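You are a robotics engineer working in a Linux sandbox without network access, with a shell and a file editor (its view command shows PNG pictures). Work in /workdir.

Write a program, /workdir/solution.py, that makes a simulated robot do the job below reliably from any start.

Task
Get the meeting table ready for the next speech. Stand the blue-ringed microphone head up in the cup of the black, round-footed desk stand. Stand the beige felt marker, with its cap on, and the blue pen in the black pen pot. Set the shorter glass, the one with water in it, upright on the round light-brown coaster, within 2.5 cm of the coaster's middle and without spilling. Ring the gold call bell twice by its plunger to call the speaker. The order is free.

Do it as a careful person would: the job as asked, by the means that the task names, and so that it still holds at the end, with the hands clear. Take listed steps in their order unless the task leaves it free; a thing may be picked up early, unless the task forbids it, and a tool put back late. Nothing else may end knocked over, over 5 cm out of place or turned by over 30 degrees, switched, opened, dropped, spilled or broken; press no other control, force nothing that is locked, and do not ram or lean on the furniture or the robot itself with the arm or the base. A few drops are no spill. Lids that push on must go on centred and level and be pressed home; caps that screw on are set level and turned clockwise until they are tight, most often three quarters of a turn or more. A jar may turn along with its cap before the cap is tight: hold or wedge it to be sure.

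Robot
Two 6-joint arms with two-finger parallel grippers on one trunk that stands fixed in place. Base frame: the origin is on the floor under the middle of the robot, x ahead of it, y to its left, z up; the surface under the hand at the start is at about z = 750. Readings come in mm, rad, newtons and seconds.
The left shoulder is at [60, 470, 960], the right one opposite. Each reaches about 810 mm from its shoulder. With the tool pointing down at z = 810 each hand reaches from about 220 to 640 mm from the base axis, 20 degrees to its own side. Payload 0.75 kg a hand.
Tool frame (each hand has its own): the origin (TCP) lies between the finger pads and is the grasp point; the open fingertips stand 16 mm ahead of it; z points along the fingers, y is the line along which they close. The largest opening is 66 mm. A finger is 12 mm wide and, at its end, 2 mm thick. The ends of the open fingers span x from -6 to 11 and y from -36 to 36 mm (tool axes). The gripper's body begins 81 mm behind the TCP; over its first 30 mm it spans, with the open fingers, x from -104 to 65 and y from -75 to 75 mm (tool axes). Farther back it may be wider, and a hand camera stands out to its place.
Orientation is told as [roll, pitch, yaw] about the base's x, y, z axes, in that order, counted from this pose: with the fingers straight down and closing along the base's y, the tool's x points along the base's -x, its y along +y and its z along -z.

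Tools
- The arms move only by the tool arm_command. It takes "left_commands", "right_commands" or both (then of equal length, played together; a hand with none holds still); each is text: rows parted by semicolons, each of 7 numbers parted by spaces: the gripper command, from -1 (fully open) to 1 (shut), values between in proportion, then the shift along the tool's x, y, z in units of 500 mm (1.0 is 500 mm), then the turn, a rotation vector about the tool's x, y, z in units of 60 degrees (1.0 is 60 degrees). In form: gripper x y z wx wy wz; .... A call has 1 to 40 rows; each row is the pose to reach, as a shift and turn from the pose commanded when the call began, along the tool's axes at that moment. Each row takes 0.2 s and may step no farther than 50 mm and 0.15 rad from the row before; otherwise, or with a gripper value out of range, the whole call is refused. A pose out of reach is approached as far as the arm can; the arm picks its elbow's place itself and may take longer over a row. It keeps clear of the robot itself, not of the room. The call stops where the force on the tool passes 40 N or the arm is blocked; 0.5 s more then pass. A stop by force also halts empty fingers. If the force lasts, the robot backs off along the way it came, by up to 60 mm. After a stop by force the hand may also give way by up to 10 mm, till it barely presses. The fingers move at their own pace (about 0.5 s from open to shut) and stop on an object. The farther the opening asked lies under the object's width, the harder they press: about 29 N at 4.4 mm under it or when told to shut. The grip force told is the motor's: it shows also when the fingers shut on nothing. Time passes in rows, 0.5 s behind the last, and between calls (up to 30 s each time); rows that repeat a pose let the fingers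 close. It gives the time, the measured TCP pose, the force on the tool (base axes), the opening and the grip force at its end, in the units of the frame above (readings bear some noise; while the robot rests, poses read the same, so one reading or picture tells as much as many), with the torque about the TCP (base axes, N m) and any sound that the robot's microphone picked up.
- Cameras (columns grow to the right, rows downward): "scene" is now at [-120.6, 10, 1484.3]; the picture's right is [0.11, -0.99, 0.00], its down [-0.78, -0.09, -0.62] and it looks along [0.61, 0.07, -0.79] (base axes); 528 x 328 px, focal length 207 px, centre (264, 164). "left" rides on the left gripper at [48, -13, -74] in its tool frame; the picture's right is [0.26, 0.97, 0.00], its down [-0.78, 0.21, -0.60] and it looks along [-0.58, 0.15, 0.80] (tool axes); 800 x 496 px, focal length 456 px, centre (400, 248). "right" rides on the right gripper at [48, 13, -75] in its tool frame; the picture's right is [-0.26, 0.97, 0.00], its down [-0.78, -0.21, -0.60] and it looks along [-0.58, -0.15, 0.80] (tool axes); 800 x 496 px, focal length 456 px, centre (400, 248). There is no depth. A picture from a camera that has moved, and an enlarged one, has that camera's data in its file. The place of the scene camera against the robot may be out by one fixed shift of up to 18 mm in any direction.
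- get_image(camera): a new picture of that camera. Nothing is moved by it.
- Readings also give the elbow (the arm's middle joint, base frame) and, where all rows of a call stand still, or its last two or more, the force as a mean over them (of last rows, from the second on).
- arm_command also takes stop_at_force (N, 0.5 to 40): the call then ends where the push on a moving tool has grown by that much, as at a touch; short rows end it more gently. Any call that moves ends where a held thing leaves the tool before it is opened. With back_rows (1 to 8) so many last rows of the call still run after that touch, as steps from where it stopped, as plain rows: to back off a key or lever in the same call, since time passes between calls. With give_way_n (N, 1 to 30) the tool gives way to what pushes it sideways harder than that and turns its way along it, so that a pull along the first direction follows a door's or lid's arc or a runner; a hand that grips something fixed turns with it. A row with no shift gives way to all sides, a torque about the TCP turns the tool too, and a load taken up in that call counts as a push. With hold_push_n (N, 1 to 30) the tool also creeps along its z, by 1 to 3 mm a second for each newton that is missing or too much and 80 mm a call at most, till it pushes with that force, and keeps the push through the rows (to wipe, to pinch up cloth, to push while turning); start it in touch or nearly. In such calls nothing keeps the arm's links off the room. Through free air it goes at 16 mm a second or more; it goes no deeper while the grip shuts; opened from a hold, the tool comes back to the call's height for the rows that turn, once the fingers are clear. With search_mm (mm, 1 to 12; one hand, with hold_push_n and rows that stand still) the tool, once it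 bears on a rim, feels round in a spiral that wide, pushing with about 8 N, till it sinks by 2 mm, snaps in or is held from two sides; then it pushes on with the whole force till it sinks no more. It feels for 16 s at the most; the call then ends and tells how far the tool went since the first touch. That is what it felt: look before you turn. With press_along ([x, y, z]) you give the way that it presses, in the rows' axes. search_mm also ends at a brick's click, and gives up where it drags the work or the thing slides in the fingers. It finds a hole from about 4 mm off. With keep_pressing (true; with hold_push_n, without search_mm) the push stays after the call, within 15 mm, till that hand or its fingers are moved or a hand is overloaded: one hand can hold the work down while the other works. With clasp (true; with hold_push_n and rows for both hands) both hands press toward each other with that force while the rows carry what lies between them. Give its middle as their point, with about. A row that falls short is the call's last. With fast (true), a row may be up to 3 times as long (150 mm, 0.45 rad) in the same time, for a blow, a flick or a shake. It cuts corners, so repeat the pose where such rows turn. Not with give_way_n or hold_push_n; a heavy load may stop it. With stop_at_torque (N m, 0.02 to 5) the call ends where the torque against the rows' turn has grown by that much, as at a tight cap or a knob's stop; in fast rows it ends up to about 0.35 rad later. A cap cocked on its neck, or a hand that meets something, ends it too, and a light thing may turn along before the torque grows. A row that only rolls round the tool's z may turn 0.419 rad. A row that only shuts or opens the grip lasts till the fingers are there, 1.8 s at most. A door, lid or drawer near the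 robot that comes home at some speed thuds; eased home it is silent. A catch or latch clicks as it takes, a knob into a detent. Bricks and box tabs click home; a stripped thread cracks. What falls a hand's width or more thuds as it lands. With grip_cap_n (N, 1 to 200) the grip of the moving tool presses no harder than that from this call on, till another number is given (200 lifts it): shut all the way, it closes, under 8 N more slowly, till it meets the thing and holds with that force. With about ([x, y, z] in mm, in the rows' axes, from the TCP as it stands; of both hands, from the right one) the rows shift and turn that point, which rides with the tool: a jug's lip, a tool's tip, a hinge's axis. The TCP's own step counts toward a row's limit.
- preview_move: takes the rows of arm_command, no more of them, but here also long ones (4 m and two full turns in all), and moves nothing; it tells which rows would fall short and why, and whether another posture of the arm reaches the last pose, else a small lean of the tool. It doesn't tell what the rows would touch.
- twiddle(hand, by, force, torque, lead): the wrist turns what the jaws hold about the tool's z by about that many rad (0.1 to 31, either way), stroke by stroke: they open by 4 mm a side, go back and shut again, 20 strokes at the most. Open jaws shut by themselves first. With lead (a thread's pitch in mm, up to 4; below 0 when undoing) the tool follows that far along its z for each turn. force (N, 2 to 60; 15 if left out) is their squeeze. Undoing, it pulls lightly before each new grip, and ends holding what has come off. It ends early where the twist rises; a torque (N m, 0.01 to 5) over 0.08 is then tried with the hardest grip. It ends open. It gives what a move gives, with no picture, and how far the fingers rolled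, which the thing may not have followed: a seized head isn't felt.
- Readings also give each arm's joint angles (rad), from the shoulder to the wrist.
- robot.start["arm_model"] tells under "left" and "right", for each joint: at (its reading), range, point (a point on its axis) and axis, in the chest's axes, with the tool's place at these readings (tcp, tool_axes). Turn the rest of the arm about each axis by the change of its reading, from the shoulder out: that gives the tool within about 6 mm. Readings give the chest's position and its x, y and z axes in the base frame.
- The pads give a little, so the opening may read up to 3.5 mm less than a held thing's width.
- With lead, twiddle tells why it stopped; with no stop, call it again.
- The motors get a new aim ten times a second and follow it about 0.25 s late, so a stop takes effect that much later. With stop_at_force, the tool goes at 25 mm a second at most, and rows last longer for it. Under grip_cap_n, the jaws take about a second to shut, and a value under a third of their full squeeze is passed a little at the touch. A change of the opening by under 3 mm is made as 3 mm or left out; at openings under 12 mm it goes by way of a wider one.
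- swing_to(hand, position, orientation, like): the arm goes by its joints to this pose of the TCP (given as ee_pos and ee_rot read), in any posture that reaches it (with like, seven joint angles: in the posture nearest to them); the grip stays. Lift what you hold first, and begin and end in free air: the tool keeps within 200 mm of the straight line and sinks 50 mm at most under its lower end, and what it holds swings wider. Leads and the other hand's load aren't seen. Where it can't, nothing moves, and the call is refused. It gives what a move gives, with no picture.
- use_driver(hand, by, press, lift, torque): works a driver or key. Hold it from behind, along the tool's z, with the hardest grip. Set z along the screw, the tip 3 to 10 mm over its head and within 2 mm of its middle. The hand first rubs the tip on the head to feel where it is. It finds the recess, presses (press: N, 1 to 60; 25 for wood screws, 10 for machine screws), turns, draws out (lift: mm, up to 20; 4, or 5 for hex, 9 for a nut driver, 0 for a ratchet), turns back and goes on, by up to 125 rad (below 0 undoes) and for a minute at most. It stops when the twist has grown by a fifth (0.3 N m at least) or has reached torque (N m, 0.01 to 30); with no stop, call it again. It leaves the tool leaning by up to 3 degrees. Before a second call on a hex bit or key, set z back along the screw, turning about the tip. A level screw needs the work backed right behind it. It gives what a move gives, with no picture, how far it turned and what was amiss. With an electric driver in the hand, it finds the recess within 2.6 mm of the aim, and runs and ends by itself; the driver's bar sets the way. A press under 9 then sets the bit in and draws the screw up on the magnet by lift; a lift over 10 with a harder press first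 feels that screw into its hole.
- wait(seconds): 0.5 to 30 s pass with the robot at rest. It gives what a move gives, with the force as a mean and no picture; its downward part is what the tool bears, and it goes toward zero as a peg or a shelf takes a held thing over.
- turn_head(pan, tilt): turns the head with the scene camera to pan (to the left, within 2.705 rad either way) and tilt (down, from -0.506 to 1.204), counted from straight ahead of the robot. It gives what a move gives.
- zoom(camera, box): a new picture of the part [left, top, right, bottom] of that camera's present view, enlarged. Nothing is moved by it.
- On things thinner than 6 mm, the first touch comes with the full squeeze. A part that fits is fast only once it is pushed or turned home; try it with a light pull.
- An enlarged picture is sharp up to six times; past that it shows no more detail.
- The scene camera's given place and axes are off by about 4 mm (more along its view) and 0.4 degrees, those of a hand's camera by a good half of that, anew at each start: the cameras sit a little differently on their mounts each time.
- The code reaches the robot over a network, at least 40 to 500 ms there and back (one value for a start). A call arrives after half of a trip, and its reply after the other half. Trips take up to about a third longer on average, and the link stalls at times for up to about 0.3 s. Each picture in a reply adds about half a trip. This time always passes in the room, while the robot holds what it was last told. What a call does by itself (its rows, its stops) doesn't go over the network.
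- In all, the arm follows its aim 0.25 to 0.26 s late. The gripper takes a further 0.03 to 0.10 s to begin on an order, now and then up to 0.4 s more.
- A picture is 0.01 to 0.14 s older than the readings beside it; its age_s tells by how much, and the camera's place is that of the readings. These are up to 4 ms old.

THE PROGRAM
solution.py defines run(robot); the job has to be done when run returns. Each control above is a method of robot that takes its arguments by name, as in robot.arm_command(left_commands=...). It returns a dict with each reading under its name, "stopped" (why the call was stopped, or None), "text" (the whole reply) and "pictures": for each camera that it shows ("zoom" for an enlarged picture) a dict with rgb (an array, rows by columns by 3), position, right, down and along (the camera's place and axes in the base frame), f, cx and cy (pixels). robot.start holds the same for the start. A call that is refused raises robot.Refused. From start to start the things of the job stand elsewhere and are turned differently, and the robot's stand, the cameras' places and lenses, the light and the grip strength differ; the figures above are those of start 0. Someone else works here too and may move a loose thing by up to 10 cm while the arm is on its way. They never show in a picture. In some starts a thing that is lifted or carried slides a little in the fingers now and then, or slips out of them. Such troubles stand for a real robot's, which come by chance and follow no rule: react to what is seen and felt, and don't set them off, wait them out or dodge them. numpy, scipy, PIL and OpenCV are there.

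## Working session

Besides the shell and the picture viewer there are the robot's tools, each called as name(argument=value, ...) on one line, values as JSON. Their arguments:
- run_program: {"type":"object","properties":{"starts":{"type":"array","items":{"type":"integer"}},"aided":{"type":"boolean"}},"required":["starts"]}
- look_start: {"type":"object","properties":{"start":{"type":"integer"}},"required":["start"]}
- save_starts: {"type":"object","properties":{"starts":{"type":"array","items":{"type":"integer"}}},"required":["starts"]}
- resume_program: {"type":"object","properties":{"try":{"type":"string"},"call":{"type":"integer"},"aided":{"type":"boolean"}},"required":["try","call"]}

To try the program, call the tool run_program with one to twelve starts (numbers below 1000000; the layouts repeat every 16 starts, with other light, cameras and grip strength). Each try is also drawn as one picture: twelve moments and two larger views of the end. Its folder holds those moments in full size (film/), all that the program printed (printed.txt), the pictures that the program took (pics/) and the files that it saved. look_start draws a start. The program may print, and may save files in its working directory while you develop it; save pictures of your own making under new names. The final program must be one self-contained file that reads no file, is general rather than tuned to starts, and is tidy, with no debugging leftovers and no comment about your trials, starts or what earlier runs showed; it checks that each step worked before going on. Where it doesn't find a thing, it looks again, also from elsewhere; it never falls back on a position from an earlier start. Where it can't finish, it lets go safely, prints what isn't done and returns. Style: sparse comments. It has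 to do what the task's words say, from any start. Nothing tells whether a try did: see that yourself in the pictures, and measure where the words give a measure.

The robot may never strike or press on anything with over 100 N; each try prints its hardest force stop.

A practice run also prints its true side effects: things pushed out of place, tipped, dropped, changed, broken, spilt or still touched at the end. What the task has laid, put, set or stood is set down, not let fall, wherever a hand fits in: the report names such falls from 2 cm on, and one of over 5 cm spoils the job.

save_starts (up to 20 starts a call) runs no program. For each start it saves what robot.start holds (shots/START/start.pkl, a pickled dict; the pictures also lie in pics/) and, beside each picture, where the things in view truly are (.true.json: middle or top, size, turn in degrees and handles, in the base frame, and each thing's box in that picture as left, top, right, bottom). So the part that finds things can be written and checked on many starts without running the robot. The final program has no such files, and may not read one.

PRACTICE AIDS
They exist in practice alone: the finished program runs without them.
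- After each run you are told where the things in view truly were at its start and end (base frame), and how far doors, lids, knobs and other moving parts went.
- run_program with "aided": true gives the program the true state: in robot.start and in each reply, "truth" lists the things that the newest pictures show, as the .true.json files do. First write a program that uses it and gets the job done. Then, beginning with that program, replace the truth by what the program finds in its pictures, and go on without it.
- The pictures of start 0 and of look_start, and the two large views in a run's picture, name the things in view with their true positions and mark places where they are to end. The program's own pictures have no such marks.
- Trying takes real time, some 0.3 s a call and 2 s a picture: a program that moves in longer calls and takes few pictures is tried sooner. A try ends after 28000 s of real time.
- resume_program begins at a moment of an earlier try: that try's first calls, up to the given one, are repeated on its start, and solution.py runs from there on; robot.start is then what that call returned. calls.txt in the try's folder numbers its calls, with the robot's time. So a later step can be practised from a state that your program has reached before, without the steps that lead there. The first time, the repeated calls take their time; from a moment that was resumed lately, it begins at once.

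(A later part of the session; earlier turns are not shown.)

```bash
cd /workdir && grep -v -E 'locate|kept' runs/017_start18/out.txt | cut -c1-190 | sed -n 1,140p
```

```text
 167 c50    71s calibrated [5, 6] [ 0.6  0.7  0.4  0.5 -0.9 -0.5  0.9 -0.   0.6 -1.  -0.7 -1.2 -1.3 -0.1 -1.2  0.2 -0.9  0.7 -1.4 -0.3  1.  -1.5  0.3  0.1  0.  -0.3 -0.1 -0.2  0.5  1.3 -0.1 
 185 c56    71s plan bell right 1.26 [34. 54. 57. -6. 26.  7.] [ 0.6  0.3 -0.8]
 211 c61    86s confirm bell [-0.1 -0.   0. ] 0.49 0.99 (array([-0.2,  0. ,  0. ]), 0.49)
 222 c64    91s confirm bell [-0.1  0.   0. ] 0.51 1.0 (array([-0.2,  0. ,  0. ]), 0.51)
 235 c67   100s press 10 [ 0.8  1.1 -4.4] []
 239 c68   102s     heard: click
 239 c68   102s press 13 [ 1.6  1.5 -5.7] ['click']
 252 c71   108s     heard: click
 252 c71   108s press 10 [ 0.4  0.6 -5.9] ['click']
 295 c81   118s urgency pen 5.4 4.2
 302 c81   118s plan pen right 5.39 [ 39.  51.  68.  -6.  37. -50.] [ 0.3  0.2 -0.9]
 352 c86   147s confirm pen [-1.1 -0.1  0. ] 0.4 1.53 (array([-1.2, -0.1,  0. ]), 0.4)
 367 c89   154s confirm pen [ 0.2 -0.3  0. ] 0.34 1.46 (array([ 0.1, -0.4,  0. ]), 0.34)
 390 c95   169s at grip [1.4 0.7 2.2]
 394 c96   171s gripped 8.0 [ 0.8 -0.8 -0.4]
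 413 c98   178s route 173 4.76 [37. 56. 59. 78. 63. 68.] [425.4  91.9 868.4] [-0.3  0.9 -0.3]
 453 c108  191s held pen moved [-0.4  2.8  0.3] 1.3970868222885269 scores 0.32 0.22 1.42
 454 c108  191s confirm pen pot [-0.5 -0.   0. ] 0.41 1.78 (array([-0.5, -0. ,  0. ]), 0.41)
 468 c110  200s lower 90 [-0.   0.1 -3.2] 7.9
 472 c111  201s lower 83 [ 0.7  0.4 -1.1] 7.9
 477 c112  204s lower 69 [ 0.6  0.5 -0.4] 7.9
 484 c113  207s lower 30 [-0.4 -0.2 -4.7] 7.9
 488 c114  209s lower 8 [-0.6 -0.5 -4.9] 7.9
 493 c115  211s lower 2 [-0.8  0.4 -1.3] 7.9
 497 c116  213s lower -2 [0.1 0.5 2.3] 7.9
 503 c117  215s lower -6 [0.6 1.7 6.1] 7.9
 513 c120  215s confirm pen pot [0.3 0.2 0. ] 0.41 1.34 (array([0.3, 0.2, 0. ]), 0.41)
 592 c136  237s urgency marker 7.1 None
 599 c136  237s plan marker left 7.12 [24. 51. 66. 15. 58. 32.] [ 0.  -0.2 -1. ]
 646 c142  267s confirm marker [-0.1 -0.   0. ] 0.52 1.28 (array([-0.1, -0.1,  0. ]), 0.52)
 660 c145  274s confirm marker [-0.  -0.3  0. ] 0.48 1.35 (array([-0. , -0.3,  0. ]), 0.48)
 692 c153  293s at grip [-0.2  0.2 -0.1]
 696 c154  295s gripped 14.6 [-0.3 -0.7  0.3]
 714 c156  302s SETBACK there is no way to set the marker in its place
 738 c163  303s SETBACK there is no way to set the marker in its place
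 775 c170  315s SETBACK there is no way to set the marker in its place
 837 c178  340s lower 60 [0.5 0.1 1. ] 14.6
 844 c179  343s lower 30 [-0.8 -0.6  1.2] 14.6
 850 c180  346s lower 12 [-0.9 -1.2 -0.2] 14.6
 854 c181  347s lower 6 [-1.5  0.1  0. ] 14.6
 858 c182  349s lower 2 [ 2.3 -1.1  1.9] 14.6
 863 c183  351s lower -2 [ 0.4 -0.6  2.1] 14.6
 868 c184  353s lower -6 [ 1.8 -1.6  5.8] 14.6
 920 c197  368s urgency marker 6.1 6.4
 924 c197  368s plan marker left 6.13 [  32.   37.   94.   13.   39. -140.] [ 0.1 -0.2 -1. ]
 971 c203  398s confirm marker [-0.5  0.   0. ] 0.51 1.36 (array([-0.5,  0. ,  0. ]), 0.51)
 983 c206  405s confirm marker [ 0.1 -0.3  0. ] 0.41 0.98 (array([38.8,  5.8,  0. ]), 0.2)
 997 c209  414s at grip [-0.4  0.7 -1.1]
1000 c210  416s gripped 15.9 [-0.1 -0.4  0.3]
1020 c212  423s route 353 3.77 [ 29.  29. 123. -44. -56.  21.] [430.   63.5 870.3] [ 0.3 -0.9 -0.2]
1075 c225  438s held marker moved [ 1.9 -0.5  2.8] 0.6956479074419649 scores 0.36 0.2 1.24
1076 c225  438s confirm pen pot [-0.3 -0.3  0. ] 0.38 1.68 (array([-0.4, -0.3,  0. ]), 0.38)
1094 c227  447s lower 90 [-0.7 -0.1  0.9] 15.9
1100 c228  449s lower 83 [-1.8 -0.2 -0.5] 15.9
1106 c229  451s lower 69 [-0.2  0.3  1.2] 15.9
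1117 c230  454s lower 30 [-1.2 -1.5  0.9] 15.9
1124 c231  457s lower 8 [-1.3 -0.8  1.6] 15.9
1130 c232  459s lower 2 [ 0.  -0.2 -0. ] 15.9
1136 c233  461s lower -2 [-0.  -0.6  3.6] 15.9
1145 c236  461s confirm pen pot [0.4 0.1 0. ] 0.41 1.02 (array([0.4, 0.1, 0. ]), 0.41)
1216 c253  486s plan water glass left 1.24 [ 71.  47.  74. -51.  58. 107.] [ 0.7  0.  -0.7]
1246 c259  504s confirm water glass [ 0.7 -0.7  0. ] 0.3 0.55 (array([ 0.3, -1.8,  0. ]), 0.3)
1261 c263  510s confirm water glass [0.7 0.1 0. ] 0.29 0.83 (array([3.3, 0.9, 0. ]), 0.3)
1280 c267  523s at grip [-0.4 -1.2  0.1]
1284 c268  525s gripped 59.6 [ 0.1 -0.1  0.2]
1294 c269  528s route 60 1.07 [ 75.  34.  89. -41.  79. 129.] [317.6 108.2 823.3] [ 0.6  0.4 -0.7]
1350 c280  546s confirm coaster [ 0.  -1.2  0. ] 0.37 0.63 (array([ 0.2, -1.5,  0. ]), 0.37)
1365 c282  552s lower 7 [-0.4 -0.1 -1.4] 59.6
1370 c283  554s lower 4 [ 0.2 -0.8  0.6] 59.6
1375 c284  556s lower 1 [-0.1 -0.2  0.6] 59.6
1380 c285  558s lower -2 [ 0.3 -0.3  2.1] 59.6
1386 c286  560s lower -5 [ 0.2 -0.2  4.8] 59.6
1446 c303  579s plan microphone right 0.43 [ 38.  26. 114.  -4.  34.  33.] [ 0.1  0.  -1. ]
1471 c308  594s confirm microphone [-0.3  0.2  0. ] 0.34 1.35 (array([-0.3,  0.2,  0. ]), 0.34)
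1484 c311  601s confirm microphone [0.5 0.4 0. ] 0.31 1.11 (array([0.6, 0.4, 0. ]), 0.31)
1501 c315  613s at grip [-1.  -1.3  0. ]
1504 c316  615s gripped 35.7 [0.8 0.3 0.2]
1520 c318  622s route 10 0.34 [  -1.   52.   71.   82.   95. -123.] [ 543.7 -227.3  930.2] [-0.2  1.  -0. ]
1571 c329  636s held microphone moved [2.1 3.  1.5] 0.4355843175494397 scores 0.34 0.16 1.08
1572 c329  636s confirm desk stand [-0.2  0.3  0. ] 0.54 1.38 (array([-0.3,  0.3,  0. ]), 0.54)
1596 c333  643s held microphone moved [-1.7  0.2 -1.1] 0.38989645477996826 scores 0.34 0.24 1.12
1597 c333  643s confirm desk stand [-0.1 -0.   0. ] 0.54 1.29 (array([-0.1, -0. ,  0. ]), 0.54)
1612 c335  652s lower 71 [ 1.1 -0.2 -1.3] 35.6
1616 c336  654s lower 64 [-0.1  0.5 -1. ] 35.6
1622 c337  656s lower 50 [-0.1  0.2 -2.2] 35.6
1628 c338  658s lower 30 [-0.3  0.1 -1.3] 35.6
1635 c339  660s lower 8 [ 0.1  0.3 -0.3] 35.6
1641 c340  662s lower 2 [0.2 0.2 2.2] 35.6
1647 c341  664s lower -2 [0.6 0.4 2.8] 35.6
1653 c342  666s lower -6 [1.3 0.4 6.3] 35.6
1663 c345  666s confirm desk stand [ 0.  -0.1  0. ] 0.52 1.01 (array([ 0. , -0.2,  0. ]), 0.52)
1720 c362  690s end
```

```bash
cd /workdir && grep -v -E 'locate|kept' runs/017_start19/out.txt | cut -c1-190 | grep -n -A32 'plan water' ; echo ------; grep -v -E 'locate|kept' runs/017_start27/out.txt | cut -c1-190 | grep -n -A28 'plan water'
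```

```text
43: 786 c209  303s plan water glass left 0.85 [  54.   46.   81.   72.   34. -108.] [-0.1 -0.8 -0.6]
44- 813 c215  318s confirm water glass [-0.4  0.2  0. ] 0.43 1.44 (array([-1.5,  0.5,  0. ]), 0.43)
45- 824 c219  322s confirm water glass [ 0.2 -0.1  0. ] 0.37 1.75 (array([ 0.2, -0.1,  0. ]), 0.37)
46- 838 c222  331s at grip [ 1.1  0.7 -0.9]
47- 841 c223  332s gripped 60.3 [-0.9 -0.1  0.4]
48- 850 c224  336s route 45 0.8 [  34.   31.  100.   70.   47. -122.] [386.5  31.7 822.7] [-0.1 -0.8 -0.6]
49- 895 c234  350s confirm coaster [0.2 0.2 0. ] 0.53 1.15 (array([0.2, 0.2, 0. ]), 0.53)
50- 921 c239  360s lower 7 [ 1.4 -0.9  0.3] 58.4
51- 926 c240  362s lower 4 [ 0.1  0.4 -0.8] 58.4
52- 930 c241  364s lower 1 [ 0.3 -0.3  2. ] 58.4
53- 935 c242  365s lower -2 [ 1.  -1.9  5. ] 58.4
54: 990 c261  381s plan water glass left 0.85 [36. 39. 95. 74. 44. 54.] [-0.1 -0.8 -0.6]
55-1016 c267  396s confirm water glass [-0.2  0.5  0. ] 0.42 1.97 (array([-0.8, -0.5, -6. ]), 0.3)
56-1028 c270  401s confirm water glass [-0.   0.1  0. ] 0.39 1.65 (array([ 5.1, -0.3, -6. ]), 0.29)
57-1055 c277  417s at grip [-0.2 -0.3  0.5]
58-1058 c278  419s gripped 60.1 [ 0.2 -0.   0.3]
59-1066 c279  422s route 45 0.8 [ 34.  31. 100.  70.  47.  56.] [386.3  34.1 820.3] [-0.1 -0.8 -0.6]
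60-1089 c286  428s confirm coaster [-0.   0.1  0. ] 0.54 1.07 (array([-0. ,  0.2,  0. ]), 0.54)
61-1106 c289  435s lower 7 [-1.6  0.2 -0. ] 60.1
62-1110 c290  437s lower 4 [ 0.1 -0.5  1. ] 60.1
63-1115 c291  438s lower 1 [ 0.1 -0.2 -1.5] 60.1
64-1119 c292  440s lower -2 [ 0.2 -0.1  1.8] 60.1
65-1124 c293  442s lower -5 [ 1.5 -1.5  4.6] 60.1
66-1183 c313  458s plan microphone right 0.44 [ 29.  24. 119.  -1.  35.  23.] [ 0.1  0.  -1. ]
67-1205 c318  471s confirm microphone [-0.6  0.   0. ] 0.33 1.35 (array([-0.8,  0. ,  0. ]), 0.33)
68-1220 c321  477s confirm microphone [0.5 0.3 0. ] 0.34 1.19 (array([0.6, 0.3, 0. ]), 0.34)
69-1231 c324  486s at grip [-0.1 -0.5 -0.4]
70-1234 c325  487s gripped 35.1 [-0.6 -0.2  0.1]
71-1251 c327  493s route 9 0.36 [  -9.   47.   82.   86.   96. -130.] [ 546.6 -277.3  929.6] [ 0.  1. -0.]
72-1302 c339  506s held microphone moved [-2.3  0.   1.8] 1.381776829921235 scores 0.35 0.26 1.02
73-1302 c339  506s confirm desk stand [-0.3  0.2  0. ] 0.55 1.56 (array([-0.3,  0.2,  0. ]), 0.55)
74-1324 c343  512s held microphone moved [ 0.4 -0.8 -1.5] 0.3563373874692212 scores 0.33 0.31 1.08
75-1326 c343  512s confirm desk stand [ 0.4 -0.1  0. ] 0.53 1.51 (array([ 0.4, -0.1,  0. ]), 0.53)
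76-1365 c349  527s lower 71 [-1.   0.2 -1.1] 35.1
77-1371 c350  528s lower 64 [-0.2 -0.1  0.6] 35.1
78-1376 c351  530s lower 50 [-0.3  0.1  0.3] 35.1
79-1382 c352  532s lower 30 [-0.2  0.2 -1. ] 35.1
80-1389 c353  535s lower 8 [-0.3  0.   0.2] 35.1
81-1394 c354  537s lower 2 [ 0.  -0.1  0.4] 35.1
82-1398 c355  538s lower -2 [0.3 0.  1.5] 35.1
83-1403 c356  540s lower -6 [ 0.6 -0.1  5.5] 35.1
84-1413 c359  540s confirm desk stand [ 0.5 -0.1  0. ] 0.48 1.23 (array([ 0.5, -0.1,  0. ]), 0.48)
85-1476 c382  563s end
------
43: 911 c215  391s plan water glass left 0.85 [54. 49. 76. 64. 45. 83.] [-0.3 -0.7 -0.6]
44- 942 c222  413s confirm water glass [-0.9  0.1  0. ] 0.46 1.95 (array([-1.1,  0.1,  0. ]), 0.46)
45- 958 c227  422s confirm water glass [-0.6  0.1  0. ] 0.43 1.66 (array([-0.7,  0.1,  0. ]), 0.43)
46- 972 c230  433s at grip [-0.1  0.8 -0.8]
47- 975 c231  435s gripped 59.5 [ 0.9 -0.2  0.2]
48- 983 c232  438s glass slid 16.000000000000853
49- 993 c234  442s lower 7 [ 0.7 -0.8  1. ] 60.3
50- 998 c235  444s lower 4 [ 1.5 -1.9  3.8] 60.3
51-1017 c240  454s SETBACK the glass slid in the fingers
52:1050 c251  458s plan water glass left 0.85 [54. 49. 76. 64. 45. 83.] [-0.3 -0.7 -0.6]
53-1079 c258  479s confirm water glass [-0.4  0.4  0. ] 0.45 1.95 (array([-0.9,  0.5,  0. ]), 0.45)
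54-1098 c263  488s confirm water glass [-0.5 -0.   0. ] 0.42 1.67 (array([-0.6,  0. ,  0. ]), 0.42)
55-1117 c268  504s at grip [ 0.4  0.4 -0.7]
56-1121 c269  505s gripped 59.5 [-0.2  0.1  0.1]
57-1129 c270  509s route 45 0.8 [ 35.  31. 101.  64.  55.  66.] [348.4  36.5 818.8] [-0.3 -0.7 -0.6]
58-1173 c279  522s confirm coaster [-0.1  0.1  0. ] 0.52 1.59 (array([-0.1,  0.1,  0. ]), 0.52)
59-1186 c281  530s lower 7 [ 0.3 -0.3 -1.6] 59.5
60-1191 c282  532s lower 4 [ 0.4 -0.1 -0.8] 59.5
61-1196 c283  534s lower 1 [-0.9  0.4 -0.9] 59.5
62-1201 c284  536s lower -2 [0.6 0.6 1.5] 59.5
63-1205 c285  538s lower -5 [ 1.  -0.5  4.5] 59.5
64-1271 c305  558s plan microphone right 0.43 [ 29.  25. 117.  -3.  38.  26.] [ 0.1  0.  -1. ]
65-1297 c310  576s confirm microphone [-0.2  0.1  0. ] 0.34 1.34 (array([-0.2,  0.1,  0. ]), 0.34)
66-1311 c313  584s confirm microphone [ 0.2 -0.1  0. ] 0.36 1.17 (array([ 0.2, -0.1,  0. ]), 0.36)
67-1325 c316  594s at grip [-1.4 -0.2  0.3]
68-1329 c317  595s gripped 35.1 [0.5 0.6 0. ]
69-1348 c319  602s route 9 0.34 [  -8.   49.   79.   84.   99. -125.] [ 554.1 -278.7  929.7] [ 0.  1. -0.]
70-1401 c330  617s held microphone moved [ 2.  -2.   0.8] 0.8572364167340517 scores 0.35 0.19 1.02
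71-1402 c330  617s confirm desk stand [-0.2 -0.   0. ] 0.54 1.52 (array([-0.2, -0.1,  0. ]), 0.54)
72-1425 c334  624s held microphone moved [-0.3  0.3 -0.8] 0.10234124214353475 scores 0.33 0.31 1.07
73-1425 c334  624s confirm desk stand [-0.2  0.   0. ] 0.53 1.43 (array([-0.2,  0. ,  0. ]), 0.53)
74-1462 c340  642s lower 71 [ 1.6  0.  -1.7] 34.8
75-1467 c341  644s lower 64 [-0.   0.  -1.2] 34.8
76-1472 c342  646s lower 50 [-0.1  0.2 -2.2] 34.6
77-1479 c343  648s lower 30 [-0.2  0.2 -1. ] 34.6
78-1486 c344  651s lower 8 [ 1.5  0.2 -0.6] 34.6
79-1491 c345  653s lower 2 [-0.3  0.2 -1.2] 34.6
80-1496 c346  655s lower -2 [0.1 0.1 2.6] 34.6
```

View /workdir/runs/017_start18/film.png

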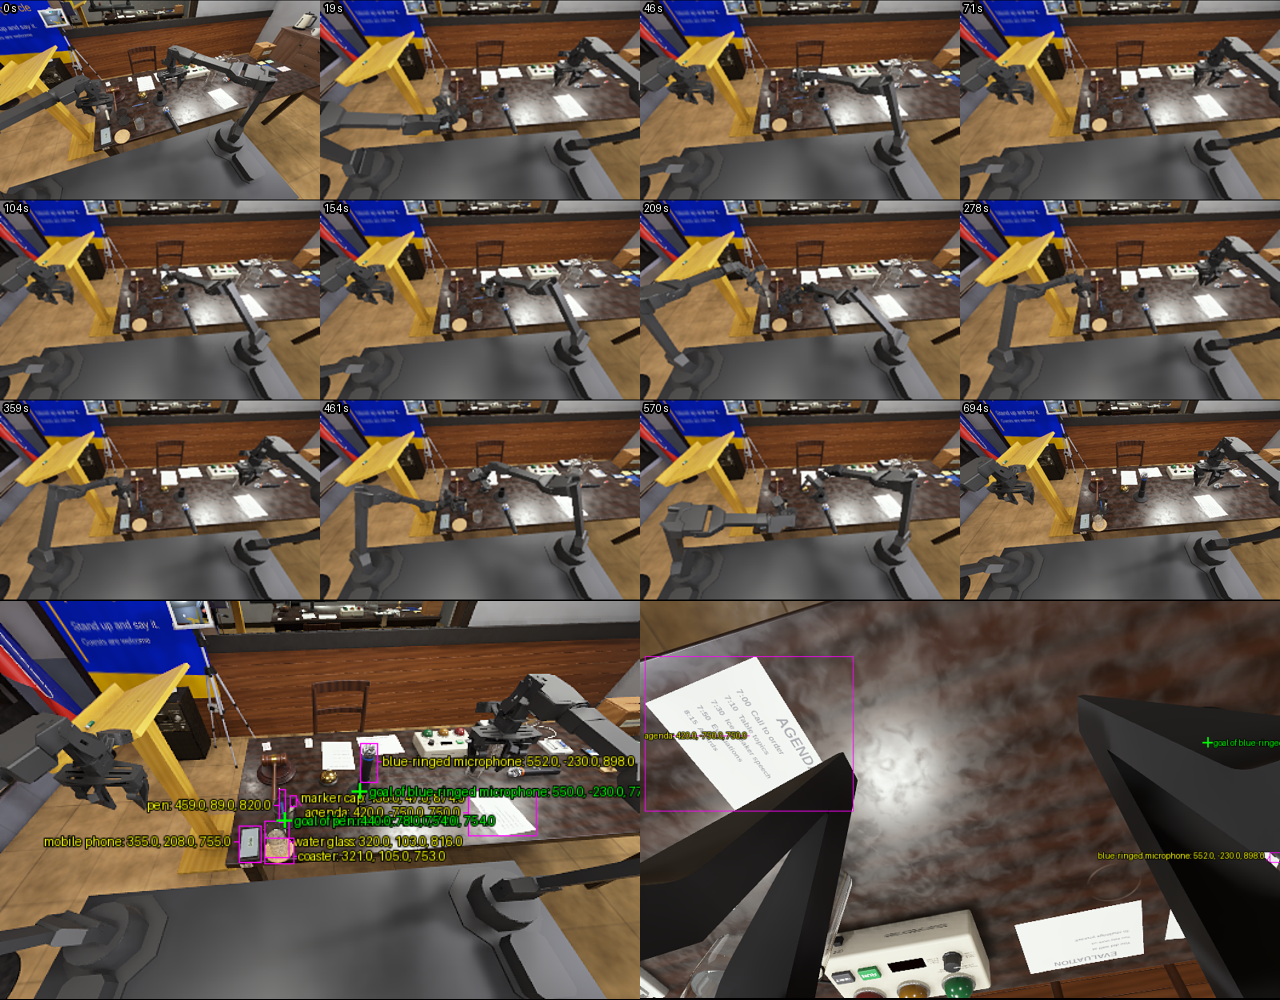

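```bash
cd /workdir && cat runs/017_start19/out.txt | cut -c1-230 | sed -n '/c209 /,/c313 /p' | grep -v -E 'locate (bell|pen|marker|desk|micro|phone)' | head -90; cat dev/z_debug.py
```

```text
 779 c209  303s locate coaster 0.58 [(array([386.8,  33.4, 750. ]), 0.58), (array([386.8,  33.4, 750. ]), 0.58)]
 780 c209  303s locate water glass 0.45 [(array([329.1, -80.6, 750. ]), 0.45), (array([329.2, -80.6, 750. ]), 0.45)]
 784 c209  303s   kept 18 survey
 786 c209  303s plan water glass left 0.85 [  54.   46.   81.   72.   34. -108.] [-0.1 -0.8 -0.6]
 813 c215  318s confirm water glass [-0.4  0.2  0. ] 0.43 1.44 (array([-1.5,  0.5,  0. ]), 0.43)
 813 c215  318s   kept 19 confirm water glass
 824 c219  322s confirm water glass [ 0.2 -0.1  0. ] 0.37 1.75 (array([ 0.2, -0.1,  0. ]), 0.37)
 824 c219  322s   kept 20 confirm water glass
 838 c222  331s at grip [ 1.1  0.7 -0.9]
 841 c223  332s gripped 60.3 [-0.9 -0.1  0.4]
 850 c224  336s route 45 0.8 [  34.   31.  100.   70.   47. -122.] [386.5  31.7 822.7] [-0.1 -0.8 -0.6]
 895 c234  350s confirm coaster [0.2 0.2 0. ] 0.53 1.15 (array([0.2, 0.2, 0. ]), 0.53)
 895 c234  350s   kept 21 confirm coaster
 921 c239  360s lower 7 [ 1.4 -0.9  0.3] 58.4
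 926 c240  362s lower 4 [ 0.1  0.4 -0.8] 58.4
 930 c241  364s lower 1 [ 0.3 -0.3  2. ] 58.4
 935 c242  365s lower -2 [ 1.  -1.9  5. ] 58.4
 964 c250  374s locate water glass 0.33 [(array([233.6, 223.3, 750. ]), 0.33), (array([395.2,  50.7, 756. ]), 0.35)]
 964 c250  374s   kept 22 placed
 985 c261  381s locate coaster 0.43 [(array([384.3,  33.2, 750. ]), 0.43), (array([386.2,  33.6, 750. ]), 0.42)]
 987 c261  381s locate water glass 0.4 [(array([400.6,  51.1, 750. ]), 0.4), (array([400.4,  51. , 750. ]), 0.4), (array([395.9,  50.6, 756. ]), 0.4)]
 989 c261  381s   kept 23 survey
 990 c261  381s plan water glass left 0.85 [36. 39. 95. 74. 44. 54.] [-0.1 -0.8 -0.6]
1016 c267  396s confirm water glass [-0.2  0.5  0. ] 0.42 1.97 (array([-0.8, -0.5, -6. ]), 0.3)
1016 c267  396s   kept 24 confirm water glass
1028 c270  401s confirm water glass [-0.   0.1  0. ] 0.39 1.65 (array([ 5.1, -0.3, -6. ]), 0.29)
1028 c270  401s   kept 25 confirm water glass
1055 c277  417s at grip [-0.2 -0.3  0.5]
1058 c278  419s gripped 60.1 [ 0.2 -0.   0.3]
1066 c279  422s route 45 0.8 [ 34.  31. 100.  70.  47.  56.] [386.3  34.1 820.3] [-0.1 -0.8 -0.6]
1089 c286  428s confirm coaster [-0.   0.1  0. ] 0.54 1.07 (array([-0. ,  0.2,  0. ]), 0.54)
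1089 c286  428s   kept 26 confirm coaster
1106 c289  435s lower 7 [-1.6  0.2 -0. ] 60.1
1110 c290  437s lower 4 [ 0.1 -0.5  1. ] 60.1
1115 c291  438s lower 1 [ 0.1 -0.2 -1.5] 60.1
1119 c292  440s lower -2 [ 0.2 -0.1  1.8] 60.1
1124 c293  442s lower -5 [ 1.5 -1.5  4.6] 60.1
1152 c301  451s locate water glass 0.22 [(array([392.7,  45.4, 756. ]), 0.38)]
1152 c301  451s   kept 27 placed


import pickle, time
np.set_printoptions(suppress=True, precision=1, linewidth=250, legacy='1.25')
DBG = dict(n=0, t=0.0, calls=0)


def note(*a):
    print('%4d c%-3d %4.0fs' % (time.time() - DBG['t0'], DBG['calls'], DBG['t']), *a, file=DBG['out'], flush=True)


def keep(tag, views, things):
    DBG['n'] += 1
    data = [dict(rgb=cv2.imencode('.jpg', v.rgb, [cv2.IMWRITE_JPEG_QUALITY, 96])[1], p=v.pose.p, R=v.pose.R, f=v.f, centre=v.centre, free=cv2.imencode('.png', v.free)[1]) for v in views]
    pickle.dump((tag, data, [(t.shape.name, t.base, t.axis) for t in things], DBG.get('truth')), open('k%02d.pkl' % DBG['n'], 'wb'))
    note('  kept', DBG['n'], tag)


def begin(robot):
    DBG.update(t0=time.time(), out=open('out.txt', 'w'), truth={})
    for name in ('arm_command', 'swing_to', 'get_image', 'zoom', 'wait', 'turn_head'):
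        def wrap(f, name=name):
            def g(**k):
                DBG['calls'] += 1
                if DBG['t'] > 1300 and not DBG.get('late'):
                    DBG['late'] = True
                    raise TimeoutError
                r = f(**k)
                DBG['t'] = r.get('time_s', DBG['t'])
                for t in r.get('truth') or []:
                    if 'centre' in t: DBG['truth'][t['name']] = t
                for line in r['text'].split('\n'):
                    if line.startswith('heard'): note('   ', line)
                if r.get('stopped'): note('    STOPPED', name, r['stopped'])
                return r
            return g
        setattr(robot, name, wrap(getattr(robot, name)))


def end():
    note('end')
```

```bash
cd /workdir && cat dev/p5_shape.py dev/p6_see.py
```

```text
# -------------------------------------------------------------- the things

FAR = 90


@dataclass(eq=False)
class Shape:
    """A solid of revolution, described along its axis from the end at 0."""

    name: str
    profile: list  # (place on the axis, radius) of the outside
    sides: list  # stretches of the profile whose outline shows
    rings: list  # circles that show as edges: (place, radius, how)
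    colours: list  # (from, to, colour)
    lies: tuple = None  # when lying: height of the axis at 0, and its rise
    mass: float = 0.0
    spacing: float = 5.0
    hollow: tuple = (0, 0)  # floor and radius of its inside

    def __post_init__(self):
        self.length = max(s for s, _ in self.profile)
        self.widest = max(r for _, r in self.profile)
        marks = []
        for a, b in self.sides:
            for s in np.linspace(a, b, int((b - a) / self.spacing) + 2):
                marks += [(s, self.radius(s), self.slope(s), side, 0, 0) for side in (-1, 1)]
        for s, r, how in self.rings:
            n = max(10, int(2 * np.pi * r / self.spacing))
            face = {"band": 0, "top": 1, "bottom": -1, "whole": 2}[how]
            marks += [(s, r, self.slope(s) * (face == 0), 0, a, face) for a in np.arange(n) * 2 * np.pi / n]
        self.marks = tuple(np.array(marks, np.float32).T)
        s, r = np.meshgrid(np.arange(-FAR, self.length + FAR), np.arange(self.widest + FAR), indexing="ij")
        solid = (s >= 0) & (s <= self.length) & (r <= self.radius(s)) & ((s <= self.hollow[0]) | (r >= self.hollow[1]))
        self.distances = ndimage.distance_transform_edt(~solid)

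    def radius(self, s):
        return np.interp(s, *zip(*self.profile))

    def slope(self, s):
        return (self.radius(s + 0.5) - self.radius(s - 0.5)) / 1.0


def ball(middle, radius, first, last):
    return [(middle - radius * np.cos(a), radius * np.sin(a)) for a in np.linspace(first, last, 9) * DEG]


MIC = Shape("microphone", [(0, 16.2), (37, 16.5), (177.5, 19.4), (185.5, 19.6)] + ball(206.5, 25.3, 52, 180),
            sides=[(3, 183), (193, 222)],
            rings=[(0, 16, "bottom"), (37, 16.5, "band"), (177.5, 19.5, "band"), (185.5, 19.6, "band")],
            colours=[(10, 110, "dark"), (180, 183, "blue")], lies=(13.2, 0.052), mass=0.25)
MARKER = Shape("marker", [(0, 8), (40, 8.3), (40.1, 8.1), (134, 8.0), (138, 6.4), (140, 3.5)],
               sides=[(3, 135)], rings=[(0, 7.8, "bottom"), (40, 8.2, "band"), (138.5, 6, "top")],
               colours=[(6, 35, "dark"), (45, 133, "pale")], lies=(8.4, 0.0), mass=0.02)
PEN = Shape("pen", [(0, 0.5), (19, 4), (50.5, 4.9), (50.6, 5.2), (130, 5.2), (135, 2.6), (135.1, 1.7), (142, 1.7)],
            sides=[(4, 130)], rings=[(50.5, 5, "band"), (84, 5.2, "band"), (133, 3.8, "top")],
            colours=[(23, 47, "dark"), (53, 130, "blue")], lies=(5.2, 0.0), mass=0.01)
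STAND = Shape("desk stand", [(0, 62), (6.5, 62), (19, 24.2), (95, 23.6)], sides=[(24, 92)],
              rings=[(0, 61.5, "band"), (6.5, 61.5, "top"), (20, 24.2, "band"), (95, 23.6, "top"), (95, 19.5, "top")],
              colours=[(9, 90, "dark")], spacing=6, hollow=(20, 19.5))
POT = Shape("pen pot", [(0, 40), (98, 40)], sides=[(10, 90)],
            rings=[(0, 40, "band"), (8, 39.5, "whole"), (98, 38, "whole"), (91, 40, "band"), (97, 40, "whole")],
            colours=[(8, 90, "dark")], spacing=6, hollow=(4, 37))
GLASS = Shape("water glass", [(0, 28.5), (120, 31.5)], sides=[(8, 116)],
              rings=[(120, 31, "whole"), (120, 31.1, "whole"), (74, 28.5, "whole"), (2, 28, "band")],
              colours=[], mass=0.35)
COASTER = Shape("coaster", [(0, 50), (6, 50)], sides=[], rings=[(5.5, 49.7, "top"), (0, 49.7, "band")],
                colours=[(6, 6, "cork")])
BELL = Shape("bell", [(0, 43), (8, 43), (13, 37), (21, 36), (29, 32.5), (37, 25), (43, 15), (46, 3), (58, 3),
                      (58.1, 7), (61, 7)], sides=[(14, 38)],
             rings=[(0, 42.5, "band"), (14, 37, "band"), (60, 7, "top")], colours=[(18, 40, "gold")], spacing=4)
SHAPES = [POT, STAND, COASTER, BELL, GLASS, MIC, MARKER, PEN]
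HOME = {MARKER: POT, PEN: POT, GLASS: COASTER, MIC: STAND}


def outline(shape, base, axis, view):
    """For each pose: pixels on the shape's edges, the edges' directions, and which of them face the camera."""
    s, r, slope, side, around, face = shape.marks
    B = ((base - view.pose.p) @ view.pose.R).astype(np.float32)[:, None]
    A = (axis @ view.pose.R).astype(np.float32)[:, None]
    height = -dot(B, A)
    U = -B - height[..., None] * A
    away = norm(U) + 1e-6
    U /= away[..., None]
    V = np.cross(A, U)
    limb = (r + slope * (height - s)) / away
    cos = np.where(side != 0, np.clip(limb, -1, 1), np.cos(around))
    sin = np.where(side != 0, side * np.sqrt(1 - cos * cos), np.sin(around))
    shows = np.where(side != 0, np.abs(limb) < 0.97, (cos > limb) | (face * (height - s) > 0) | (face == 2))
    radial = cos[..., None] * U + sin[..., None] * V
    point = B + s[:, None] * A + r[:, None] * radial
    tangent = np.where(side[:, None] != 0, A + slope[:, None] * radial, cos[..., None] * V - sin[..., None] * U)
    xy = point[..., :2] / np.maximum(point[..., 2:], 1)
    pixels = (view.f * xy + view.centre).astype(np.float32)
    return pixels, tangent[..., :2] - xy * tangent[..., 2:], shows & (point[..., 2] > 1)


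# ------------------------------------------------------------------ seeing


def ramp(x, low, high):
    return np.clip((x - low) / (high - low), 0, 1)


def edge_layer(view, sigma):
    """The direction of the picture's edges (as doubled angles), whatever their contrast."""
    if "edges" not in view.layers:
        level = blur(np.log(view.rgb.astype(np.float32) / 255 + 0.08), 0.8)
        gx, gy = cv2.Sobel(level, -1, 1, 0) / 8, cv2.Sobel(level, -1, 0, 1) / 8
        gx, gy = gx - 0.8 * blur(gx, 4), gy - 0.8 * blur(gy, 4)
        xx, yy, xy = (gx * gx).mean(-1), (gy * gy).mean(-1), (gx * gy).mean(-1)
        weight = view.free / (xx + yy + 0.018**2 + 0.5 * blur(xx + yy, 2.5))
        view.layers["edges"] = np.dstack([(xx - yy) * weight, 2 * xy * weight, view.free]).astype(np.float32)
    sigma = 2 ** (round(2 * np.log2(max(sigma, 0.7))) / 2)
    if sigma not in view.layers:
        view.layers[sigma] = blur(view.layers["edges"], sigma)
    return view.layers[sigma]


def colour_layer(view, name):
    if name not in view.layers:
        r, g, b = np.moveaxis(blur(view.rgb.astype(np.float32) / 255, 1.2), -1, 0)
        warmth, bright = (r - b) / (r + b + 0.1), np.maximum(np.maximum(r, g), b)
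        share = {
            "blue": lambda: ramp(-warmth, 0.10, 0.22),
            "pale": lambda: ramp(g, 0.35, 0.6) * ramp(warmth, -0.12, -0.05) * ramp(warmth, 0.35, 0.25),
            "dark": lambda: ramp(bright, 0.65, 0.4) * ramp(np.abs(warmth), 0.25, 0.12),
            "cork": lambda: ramp(bright, 0.35, 0.55) * ramp(warmth, 0.03, 0.09),
            "gold": lambda: ramp((g - b) / (g + b + 0.1), 0.1, 0.22) * ramp(g / (r + 0.01), 0.5, 0.65),
        }[name]()
        view.layers[name] = np.dstack([share * view.free, view.free]).astype(np.float32)
    return view.layers[name]


def sample(layer, pixels):
    return np.moveaxis(cv2.remap(layer, pixels.astype(np.float32), None, cv2.INTER_LINEAR), -1, 0)


def colour_spots(shape, base, axis, view, first, last):
    s = np.linspace(first, last, 12)
    middle = base[:, None] + s[:, None] * axis[:, None]
    if first == last:
        return middle + heading(np.arange(12) * 2.4) * np.linspace(0.3, 0.85, 12)[:, None] * shape.widest
    sideways = unit(np.cross(axis, view.pose.p - base))[:, None]
    a = np.tile([-0.5, 0.0, 0.5], 4)[:, None]
    return middle + shape.radius(s)[:, None] * (np.cos(a) * np.cross(sideways, axis[:, None]) + np.sin(a) * sideways)


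def evidence(shape, base, axis, views, slack):
    """For each pose: how well the outline fits, how well the colours fit, and how much of it is in view."""
    edges, seen, whole = np.zeros((3, len(base)))
    colours, spots = np.zeros((2, len(shape.colours), len(base)))
    for view in views:
        pixels, tangent, shows = outline(shape, base, axis, view)
        tx, ty = np.moveaxis(unit(tangent), -1, 0)
        c, s, free = sample(edge_layer(view, slack * view.f / max(np.median(view.depth(base)), 80)), pixels)
        edges += ((c * (ty * ty - tx * tx) - 2 * s * tx * ty) * shows).sum(-1)
        seen += (free * shows).sum(-1)
        whole = np.maximum(whole, shows.sum(-1))
        for k, (first, last, name) in enumerate(shape.colours):
            share, free = sample(colour_layer(view, name),
                                 view.project(colour_spots(shape, base, axis, view, first, last)))
            colours[k] += share.sum(-1)
            spots[k] += free.sum(-1)
    colour = ((colours + 0.4) / (spots + 1)).prod(0) ** (1 / max(len(colours), 1))
    return edges / np.maximum(seen, 0.4 * whole + 1), colour, seen / (whole + 1)


def likeness(shape, base, axis, views, slack):
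    scores = []
    for first in range(0, len(base), 2000):
        edges, colour, _ = evidence(shape, base[first:first + 2000], axis[first:first + 2000], views, slack)
        scores.append((edges + 0.03) * (0.15 + 0.85 * colour))
    return np.concatenate(scores)


@dataclass
class Thing:
    shape: Shape
    base: np.ndarray
    axis: np.ndarray
    score: float = 0.0
    seen: float = 0.0

    def at(self, s):
        return self.base + np.multiply.outer(s, self.axis)

    def moved(self, pose):
        return Thing(self.shape, pose.point(self.base), pose.R @ self.axis, self.score, self.seen)

    def gap(self, other):
        ends = [0, self.shape.length]
        return norm(self.at(ends) - other.at(ends)).max()

    def distance(self, points):
        """From each point to the thing's surface, up to FAR."""
        d, table = points - self.base, self.shape.distances
        s = d @ self.axis
        r = np.sqrt(np.maximum(dot(d, d) - s * s, 0))
        return table[np.clip(s + FAR + 0.5, 0, table.shape[0] - 1).astype(int),
                     np.minimum(r + 0.5, table.shape[1] - 1).astype(int)]

    def balls(self):
        s = np.linspace(0, self.shape.length, 13)
        return self.at(s), self.shape.radius(s)

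    def rated(self, views):
        pose = self.shape, self.base[None], self.axis[None], views, 0.7
        return Thing(self.shape, self.base, self.axis, likeness(*pose)[0], evidence(*pose)[2][0])


def fit(shape, poses, starts, spread, views, cost=None, tries=4):
    """The best of a family of poses: the likeliest starting values are refined by ever finer sampling."""
    rng = np.random.default_rng(0)

    def rate(x, slack):
        score = likeness(shape, *poses(x), views, slack)
        return score - (cost(x) * np.abs(score).max() if cost else 0)

    scores, results = rate(starts, 2.2), []
    for _ in range(min(tries, len(starts))):
        x, cloud = starts[np.argmax(scores)], np.diag(np.square(spread, dtype=float))
        scores = np.where(norm((starts - x) / spread) < 2.5, -np.inf, scores)
        for slack in (2.2, 2.2, 1.3, 1.3, 0.7, 0.7, 0.7):
            tried = rng.multivariate_normal(x, cloud, 60 * len(x))
            elite = tried[np.argsort(rate(tried, slack))[-8 * len(x):]]
            cloud = 0.8 * np.cov(elite.T) + 0.2 * cloud
            x = elite.mean(0)
        results.append((rate(x[None], 0.7)[0], x))
    base, axis = poses(max(results, key=lambda r: r[0])[1][None])
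    return Thing(shape, base[0], axis[0]).rated(views)


def grid(*ranges):
    return np.stack(np.meshgrid(*ranges, indexing="ij"), -1).reshape(-1, len(ranges)).astype(float)


def resting(shape, level=TABLE):
    """Poses on a level surface, by the middle's x and y and, for what lies, the heading."""
    def poses(x):
        base = np.c_[x[:, :2], np.full(len(x), level)]
        if not shape.lies:
            return base, np.tile(UP, (len(x), 1))
        flat = heading(x[:, 2])
        return base - flat * shape.length / 2 + UP * shape.lies[0], unit(flat + UP * shape.lies[1])
    return poses


def track(thing, views, level=TABLE):
    """A resting thing, looked for close to where it was."""
    shape, count = thing.shape, 3 if thing.shape.lies else 2
    old = np.array([*thing.at(shape.length / 2)[:2], np.arctan2(thing.axis[1], thing.axis[0])])[:count]
    steps = np.array([2.0, 2.0, 0.025])[:count]
    return fit(shape, resting(shape, level), old + steps * grid(*[np.arange(-4, 5)] * count), steps, views,
               cost=lambda x: 0.05 * np.log1p(((x - old) / steps) ** 2).sum(-1), tries=3)


def search(shape, views, low, high):
    """A resting thing, looked for everywhere between two corners."""
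    starts = grid(np.arange(low[0], high[0], 4), np.arange(low[1], high[1], 4))
    if shape.lies:
        first, last, name = shape.colours[-1]
        mark = (first + last) / 2
        height = TABLE + shape.lies[0] + mark * shape.lies[1] + 0.7 * shape.radius(mark)
        spots = np.c_[starts, np.full(len(starts), height)][None]
        share = np.max([sample(colour_layer(v, name), v.project(spots))[0, 0] for v in views], 0)
        starts = starts[share > 0.3]
        turns = np.arange(0, 360, 4) * DEG
        starts = np.c_[np.repeat(starts, len(turns), 0), np.tile(turns, len(starts))]
        starts[:, :2] += heading(starts[:, 2])[:, :2] * (shape.length / 2 - mark)
        starts = by_colour(shape, resting(shape), starts, views)
    if not len(starts):
        return None
    return fit(shape, resting(shape), starts, np.array([3, 3, 0.04])[:starts.shape[1]], views, tries=5)


def by_colour(shape, poses, starts, views, keep=12000):
    """Thins out starting values by a quick look at the colours along and beside the axis."""
    if len(starts) <= keep:
        return starts
    base, axis = poses(starts)
    score = np.zeros(len(starts))
    for view, (first, last, name) in itertools.product(views, shape.colours):
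        beside = unit(np.cross(axis, view.pose.p - base)) * (shape.widest + 5)
        for s, (offset, weight) in itertools.product(np.linspace(first, last, 3), ((0, 1), (1, -0.4), (-1, -0.4))):
            u, v = view.project(base + s * axis + offset * beside).round().astype(int).T
            layer = colour_layer(view, name)[..., 0]
            inside = (u >= 0) & (v >= 0) & (u < layer.shape[1]) & (v < layer.shape[0])
            score[inside] += weight * layer[v[inside], u[inside]] * (offset == 0 or name != "dark")
    return starts[np.argsort(score)[-keep:]]


def adrift(thing, views, spread, starts=None, frame=np.eye(3), pivot=None):
    """A thing in any pose near a given one.

    It may shift along and turn about the frame's axes; spread tells how far that is likely.
    """
    pivot = thing.at(thing.shape.length / 2) if pivot is None else pivot
    spread = np.array(spread, float)

    def poses(x):
        R = turn(x[:, 3:] @ frame.T)
        return pivot + R @ (thing.base - pivot) + np.einsum("nij,nj->ni", R, x[:, :3] @ frame.T), R @ thing.axis

    return fit(thing.shape, poses, np.zeros((1, 6)) if starts is None else starts,
               np.minimum(spread, np.repeat([2.5, 0.025], 3)), views,
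               cost=lambda x: 0.015 * np.log1p((x / spread) ** 2).sum(-1), tries=3)


def centred(held):
    """A thing in the tool's frame, as the shutting fingers draw it to the plane between them."""
    along, axis = dot(held.base, held.axis), unit(held.axis * [1, 0, 1])
    return Thing(held.shape, (held.base - held.axis * along) * [1, 0, 1] + axis * along, axis)


def in_fingers(arm, views):
    """The held thing, which may have slid along its axis or swivelled between the pads."""
    tool, held = arm.pose, arm.held
    thing = held.moved(tool)
    frame = np.array([thing.axis, tool.R[:, 1], np.cross(thing.axis, tool.R[:, 1])]).T
    starts = grid(np.arange(-45, 46, 5), [0], [-4, 0, 4], [0], np.arange(-90, 91, 2) * DEG, [0])
    pivot = thing.at((tool.point([2, 0, 5]) - thing.base) @ thing.axis)
    thing = adrift(thing, views, [10, 2.5, 4, 0.001, 0.2, 0.035], starts, frame, pivot)
    shifts, turns = np.arange(-4, 5, 2), np.arange(-3, 4, 1.5) * DEG
    starts = grid([-3, 0, 3], shifts, shifts, [0], turns, turns)
    return adrift(thing, views, [4, 4, 4, 0.001, 0.05, 0.05], starts, frame, pivot)


def in_pot(shape, pot, views):
    """A pen or marker standing in the pot, either end down, leaning any way."""
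    floor, room = pot.at(POT.hollow[0] + shape.widest / 3), POT.hollow[1] - shape.widest
    spots = grid(*[np.arange(-30, 31, 6)] * 2)
    feet, tops = spots[norm(spots) < room + 3], room * heading(np.arange(0, 360, 9) * DEG)[:, :2]
    starts = np.array([[*foot, *top] for foot in feet for top in np.vstack([tops, tops[::3] / 2])])

    def cost(x):
        return 0.02 * (np.maximum(norm(x[:, :2]) - room - 3, 0) + np.maximum(norm(x[:, 2:]) - room - 3, 0))

    def poses(x, sign):
        up = unit(np.c_[x[:, 2:] - x[:, :2], np.full(len(x), POT.length - POT.hollow[0])])
        return floor + np.c_[x[:, :2], np.zeros(len(x))] + up * shape.length * (sign < 0), up * sign

    return max((fit(shape, lambda x: poses(x, sign), starts, np.full(4, 3.0), views, cost, tries=2)
                for sign in (1, -1)), key=lambda thing: thing.score)


def at_home(shape, home, views):
    """The thing as it would stand on its coaster, in its cup or in the pot."""
    if shape is GLASS:
        starts = home.base[:2] + grid(*[np.arange(-30, 31, 3)] * 2)
        return fit(shape, resting(shape, TABLE + COASTER.length), starts, np.full(2, 2.0), views, tries=2)
    if shape is MIC:
        leans = grid([0], [0], [0], *[np.arange(-6, 7, 2) * DEG] * 2, [0])
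        seated = Thing(MIC, home.at(STAND.hollow[0]), UP)
        return adrift(seated, views, [1.5, 1.5, 3, 0.05, 0.05, 0.001], leans, pivot=seated.at(40))
    return in_pot(shape, home, views)


def is_home(thing, home):
    foot = min(thing.at(0), thing.at(thing.shape.length), key=lambda end: end[2])
    off, height = norm((foot - home.base)[:2]), foot[2] - TABLE
    if thing.shape is GLASS:
        return off < 16
    return abs(thing.axis[2]) > 0.7 and off < home.shape.hollow[1] and height < home.shape.hollow[0] + 15


def without(thing, views):
    """The views with a thing blanked out."""
    blanked = [copy.copy(view) for view in views]
    middles, sizes = thing.balls()
    for view in blanked:
        view.free, view.layers = view.free.copy(), {}
        for k in range(0, len(middles) - 1, 2):
            view.hide(middles[k:k + 3], sizes[k:k + 3].max() + 3)
    return blanked
```

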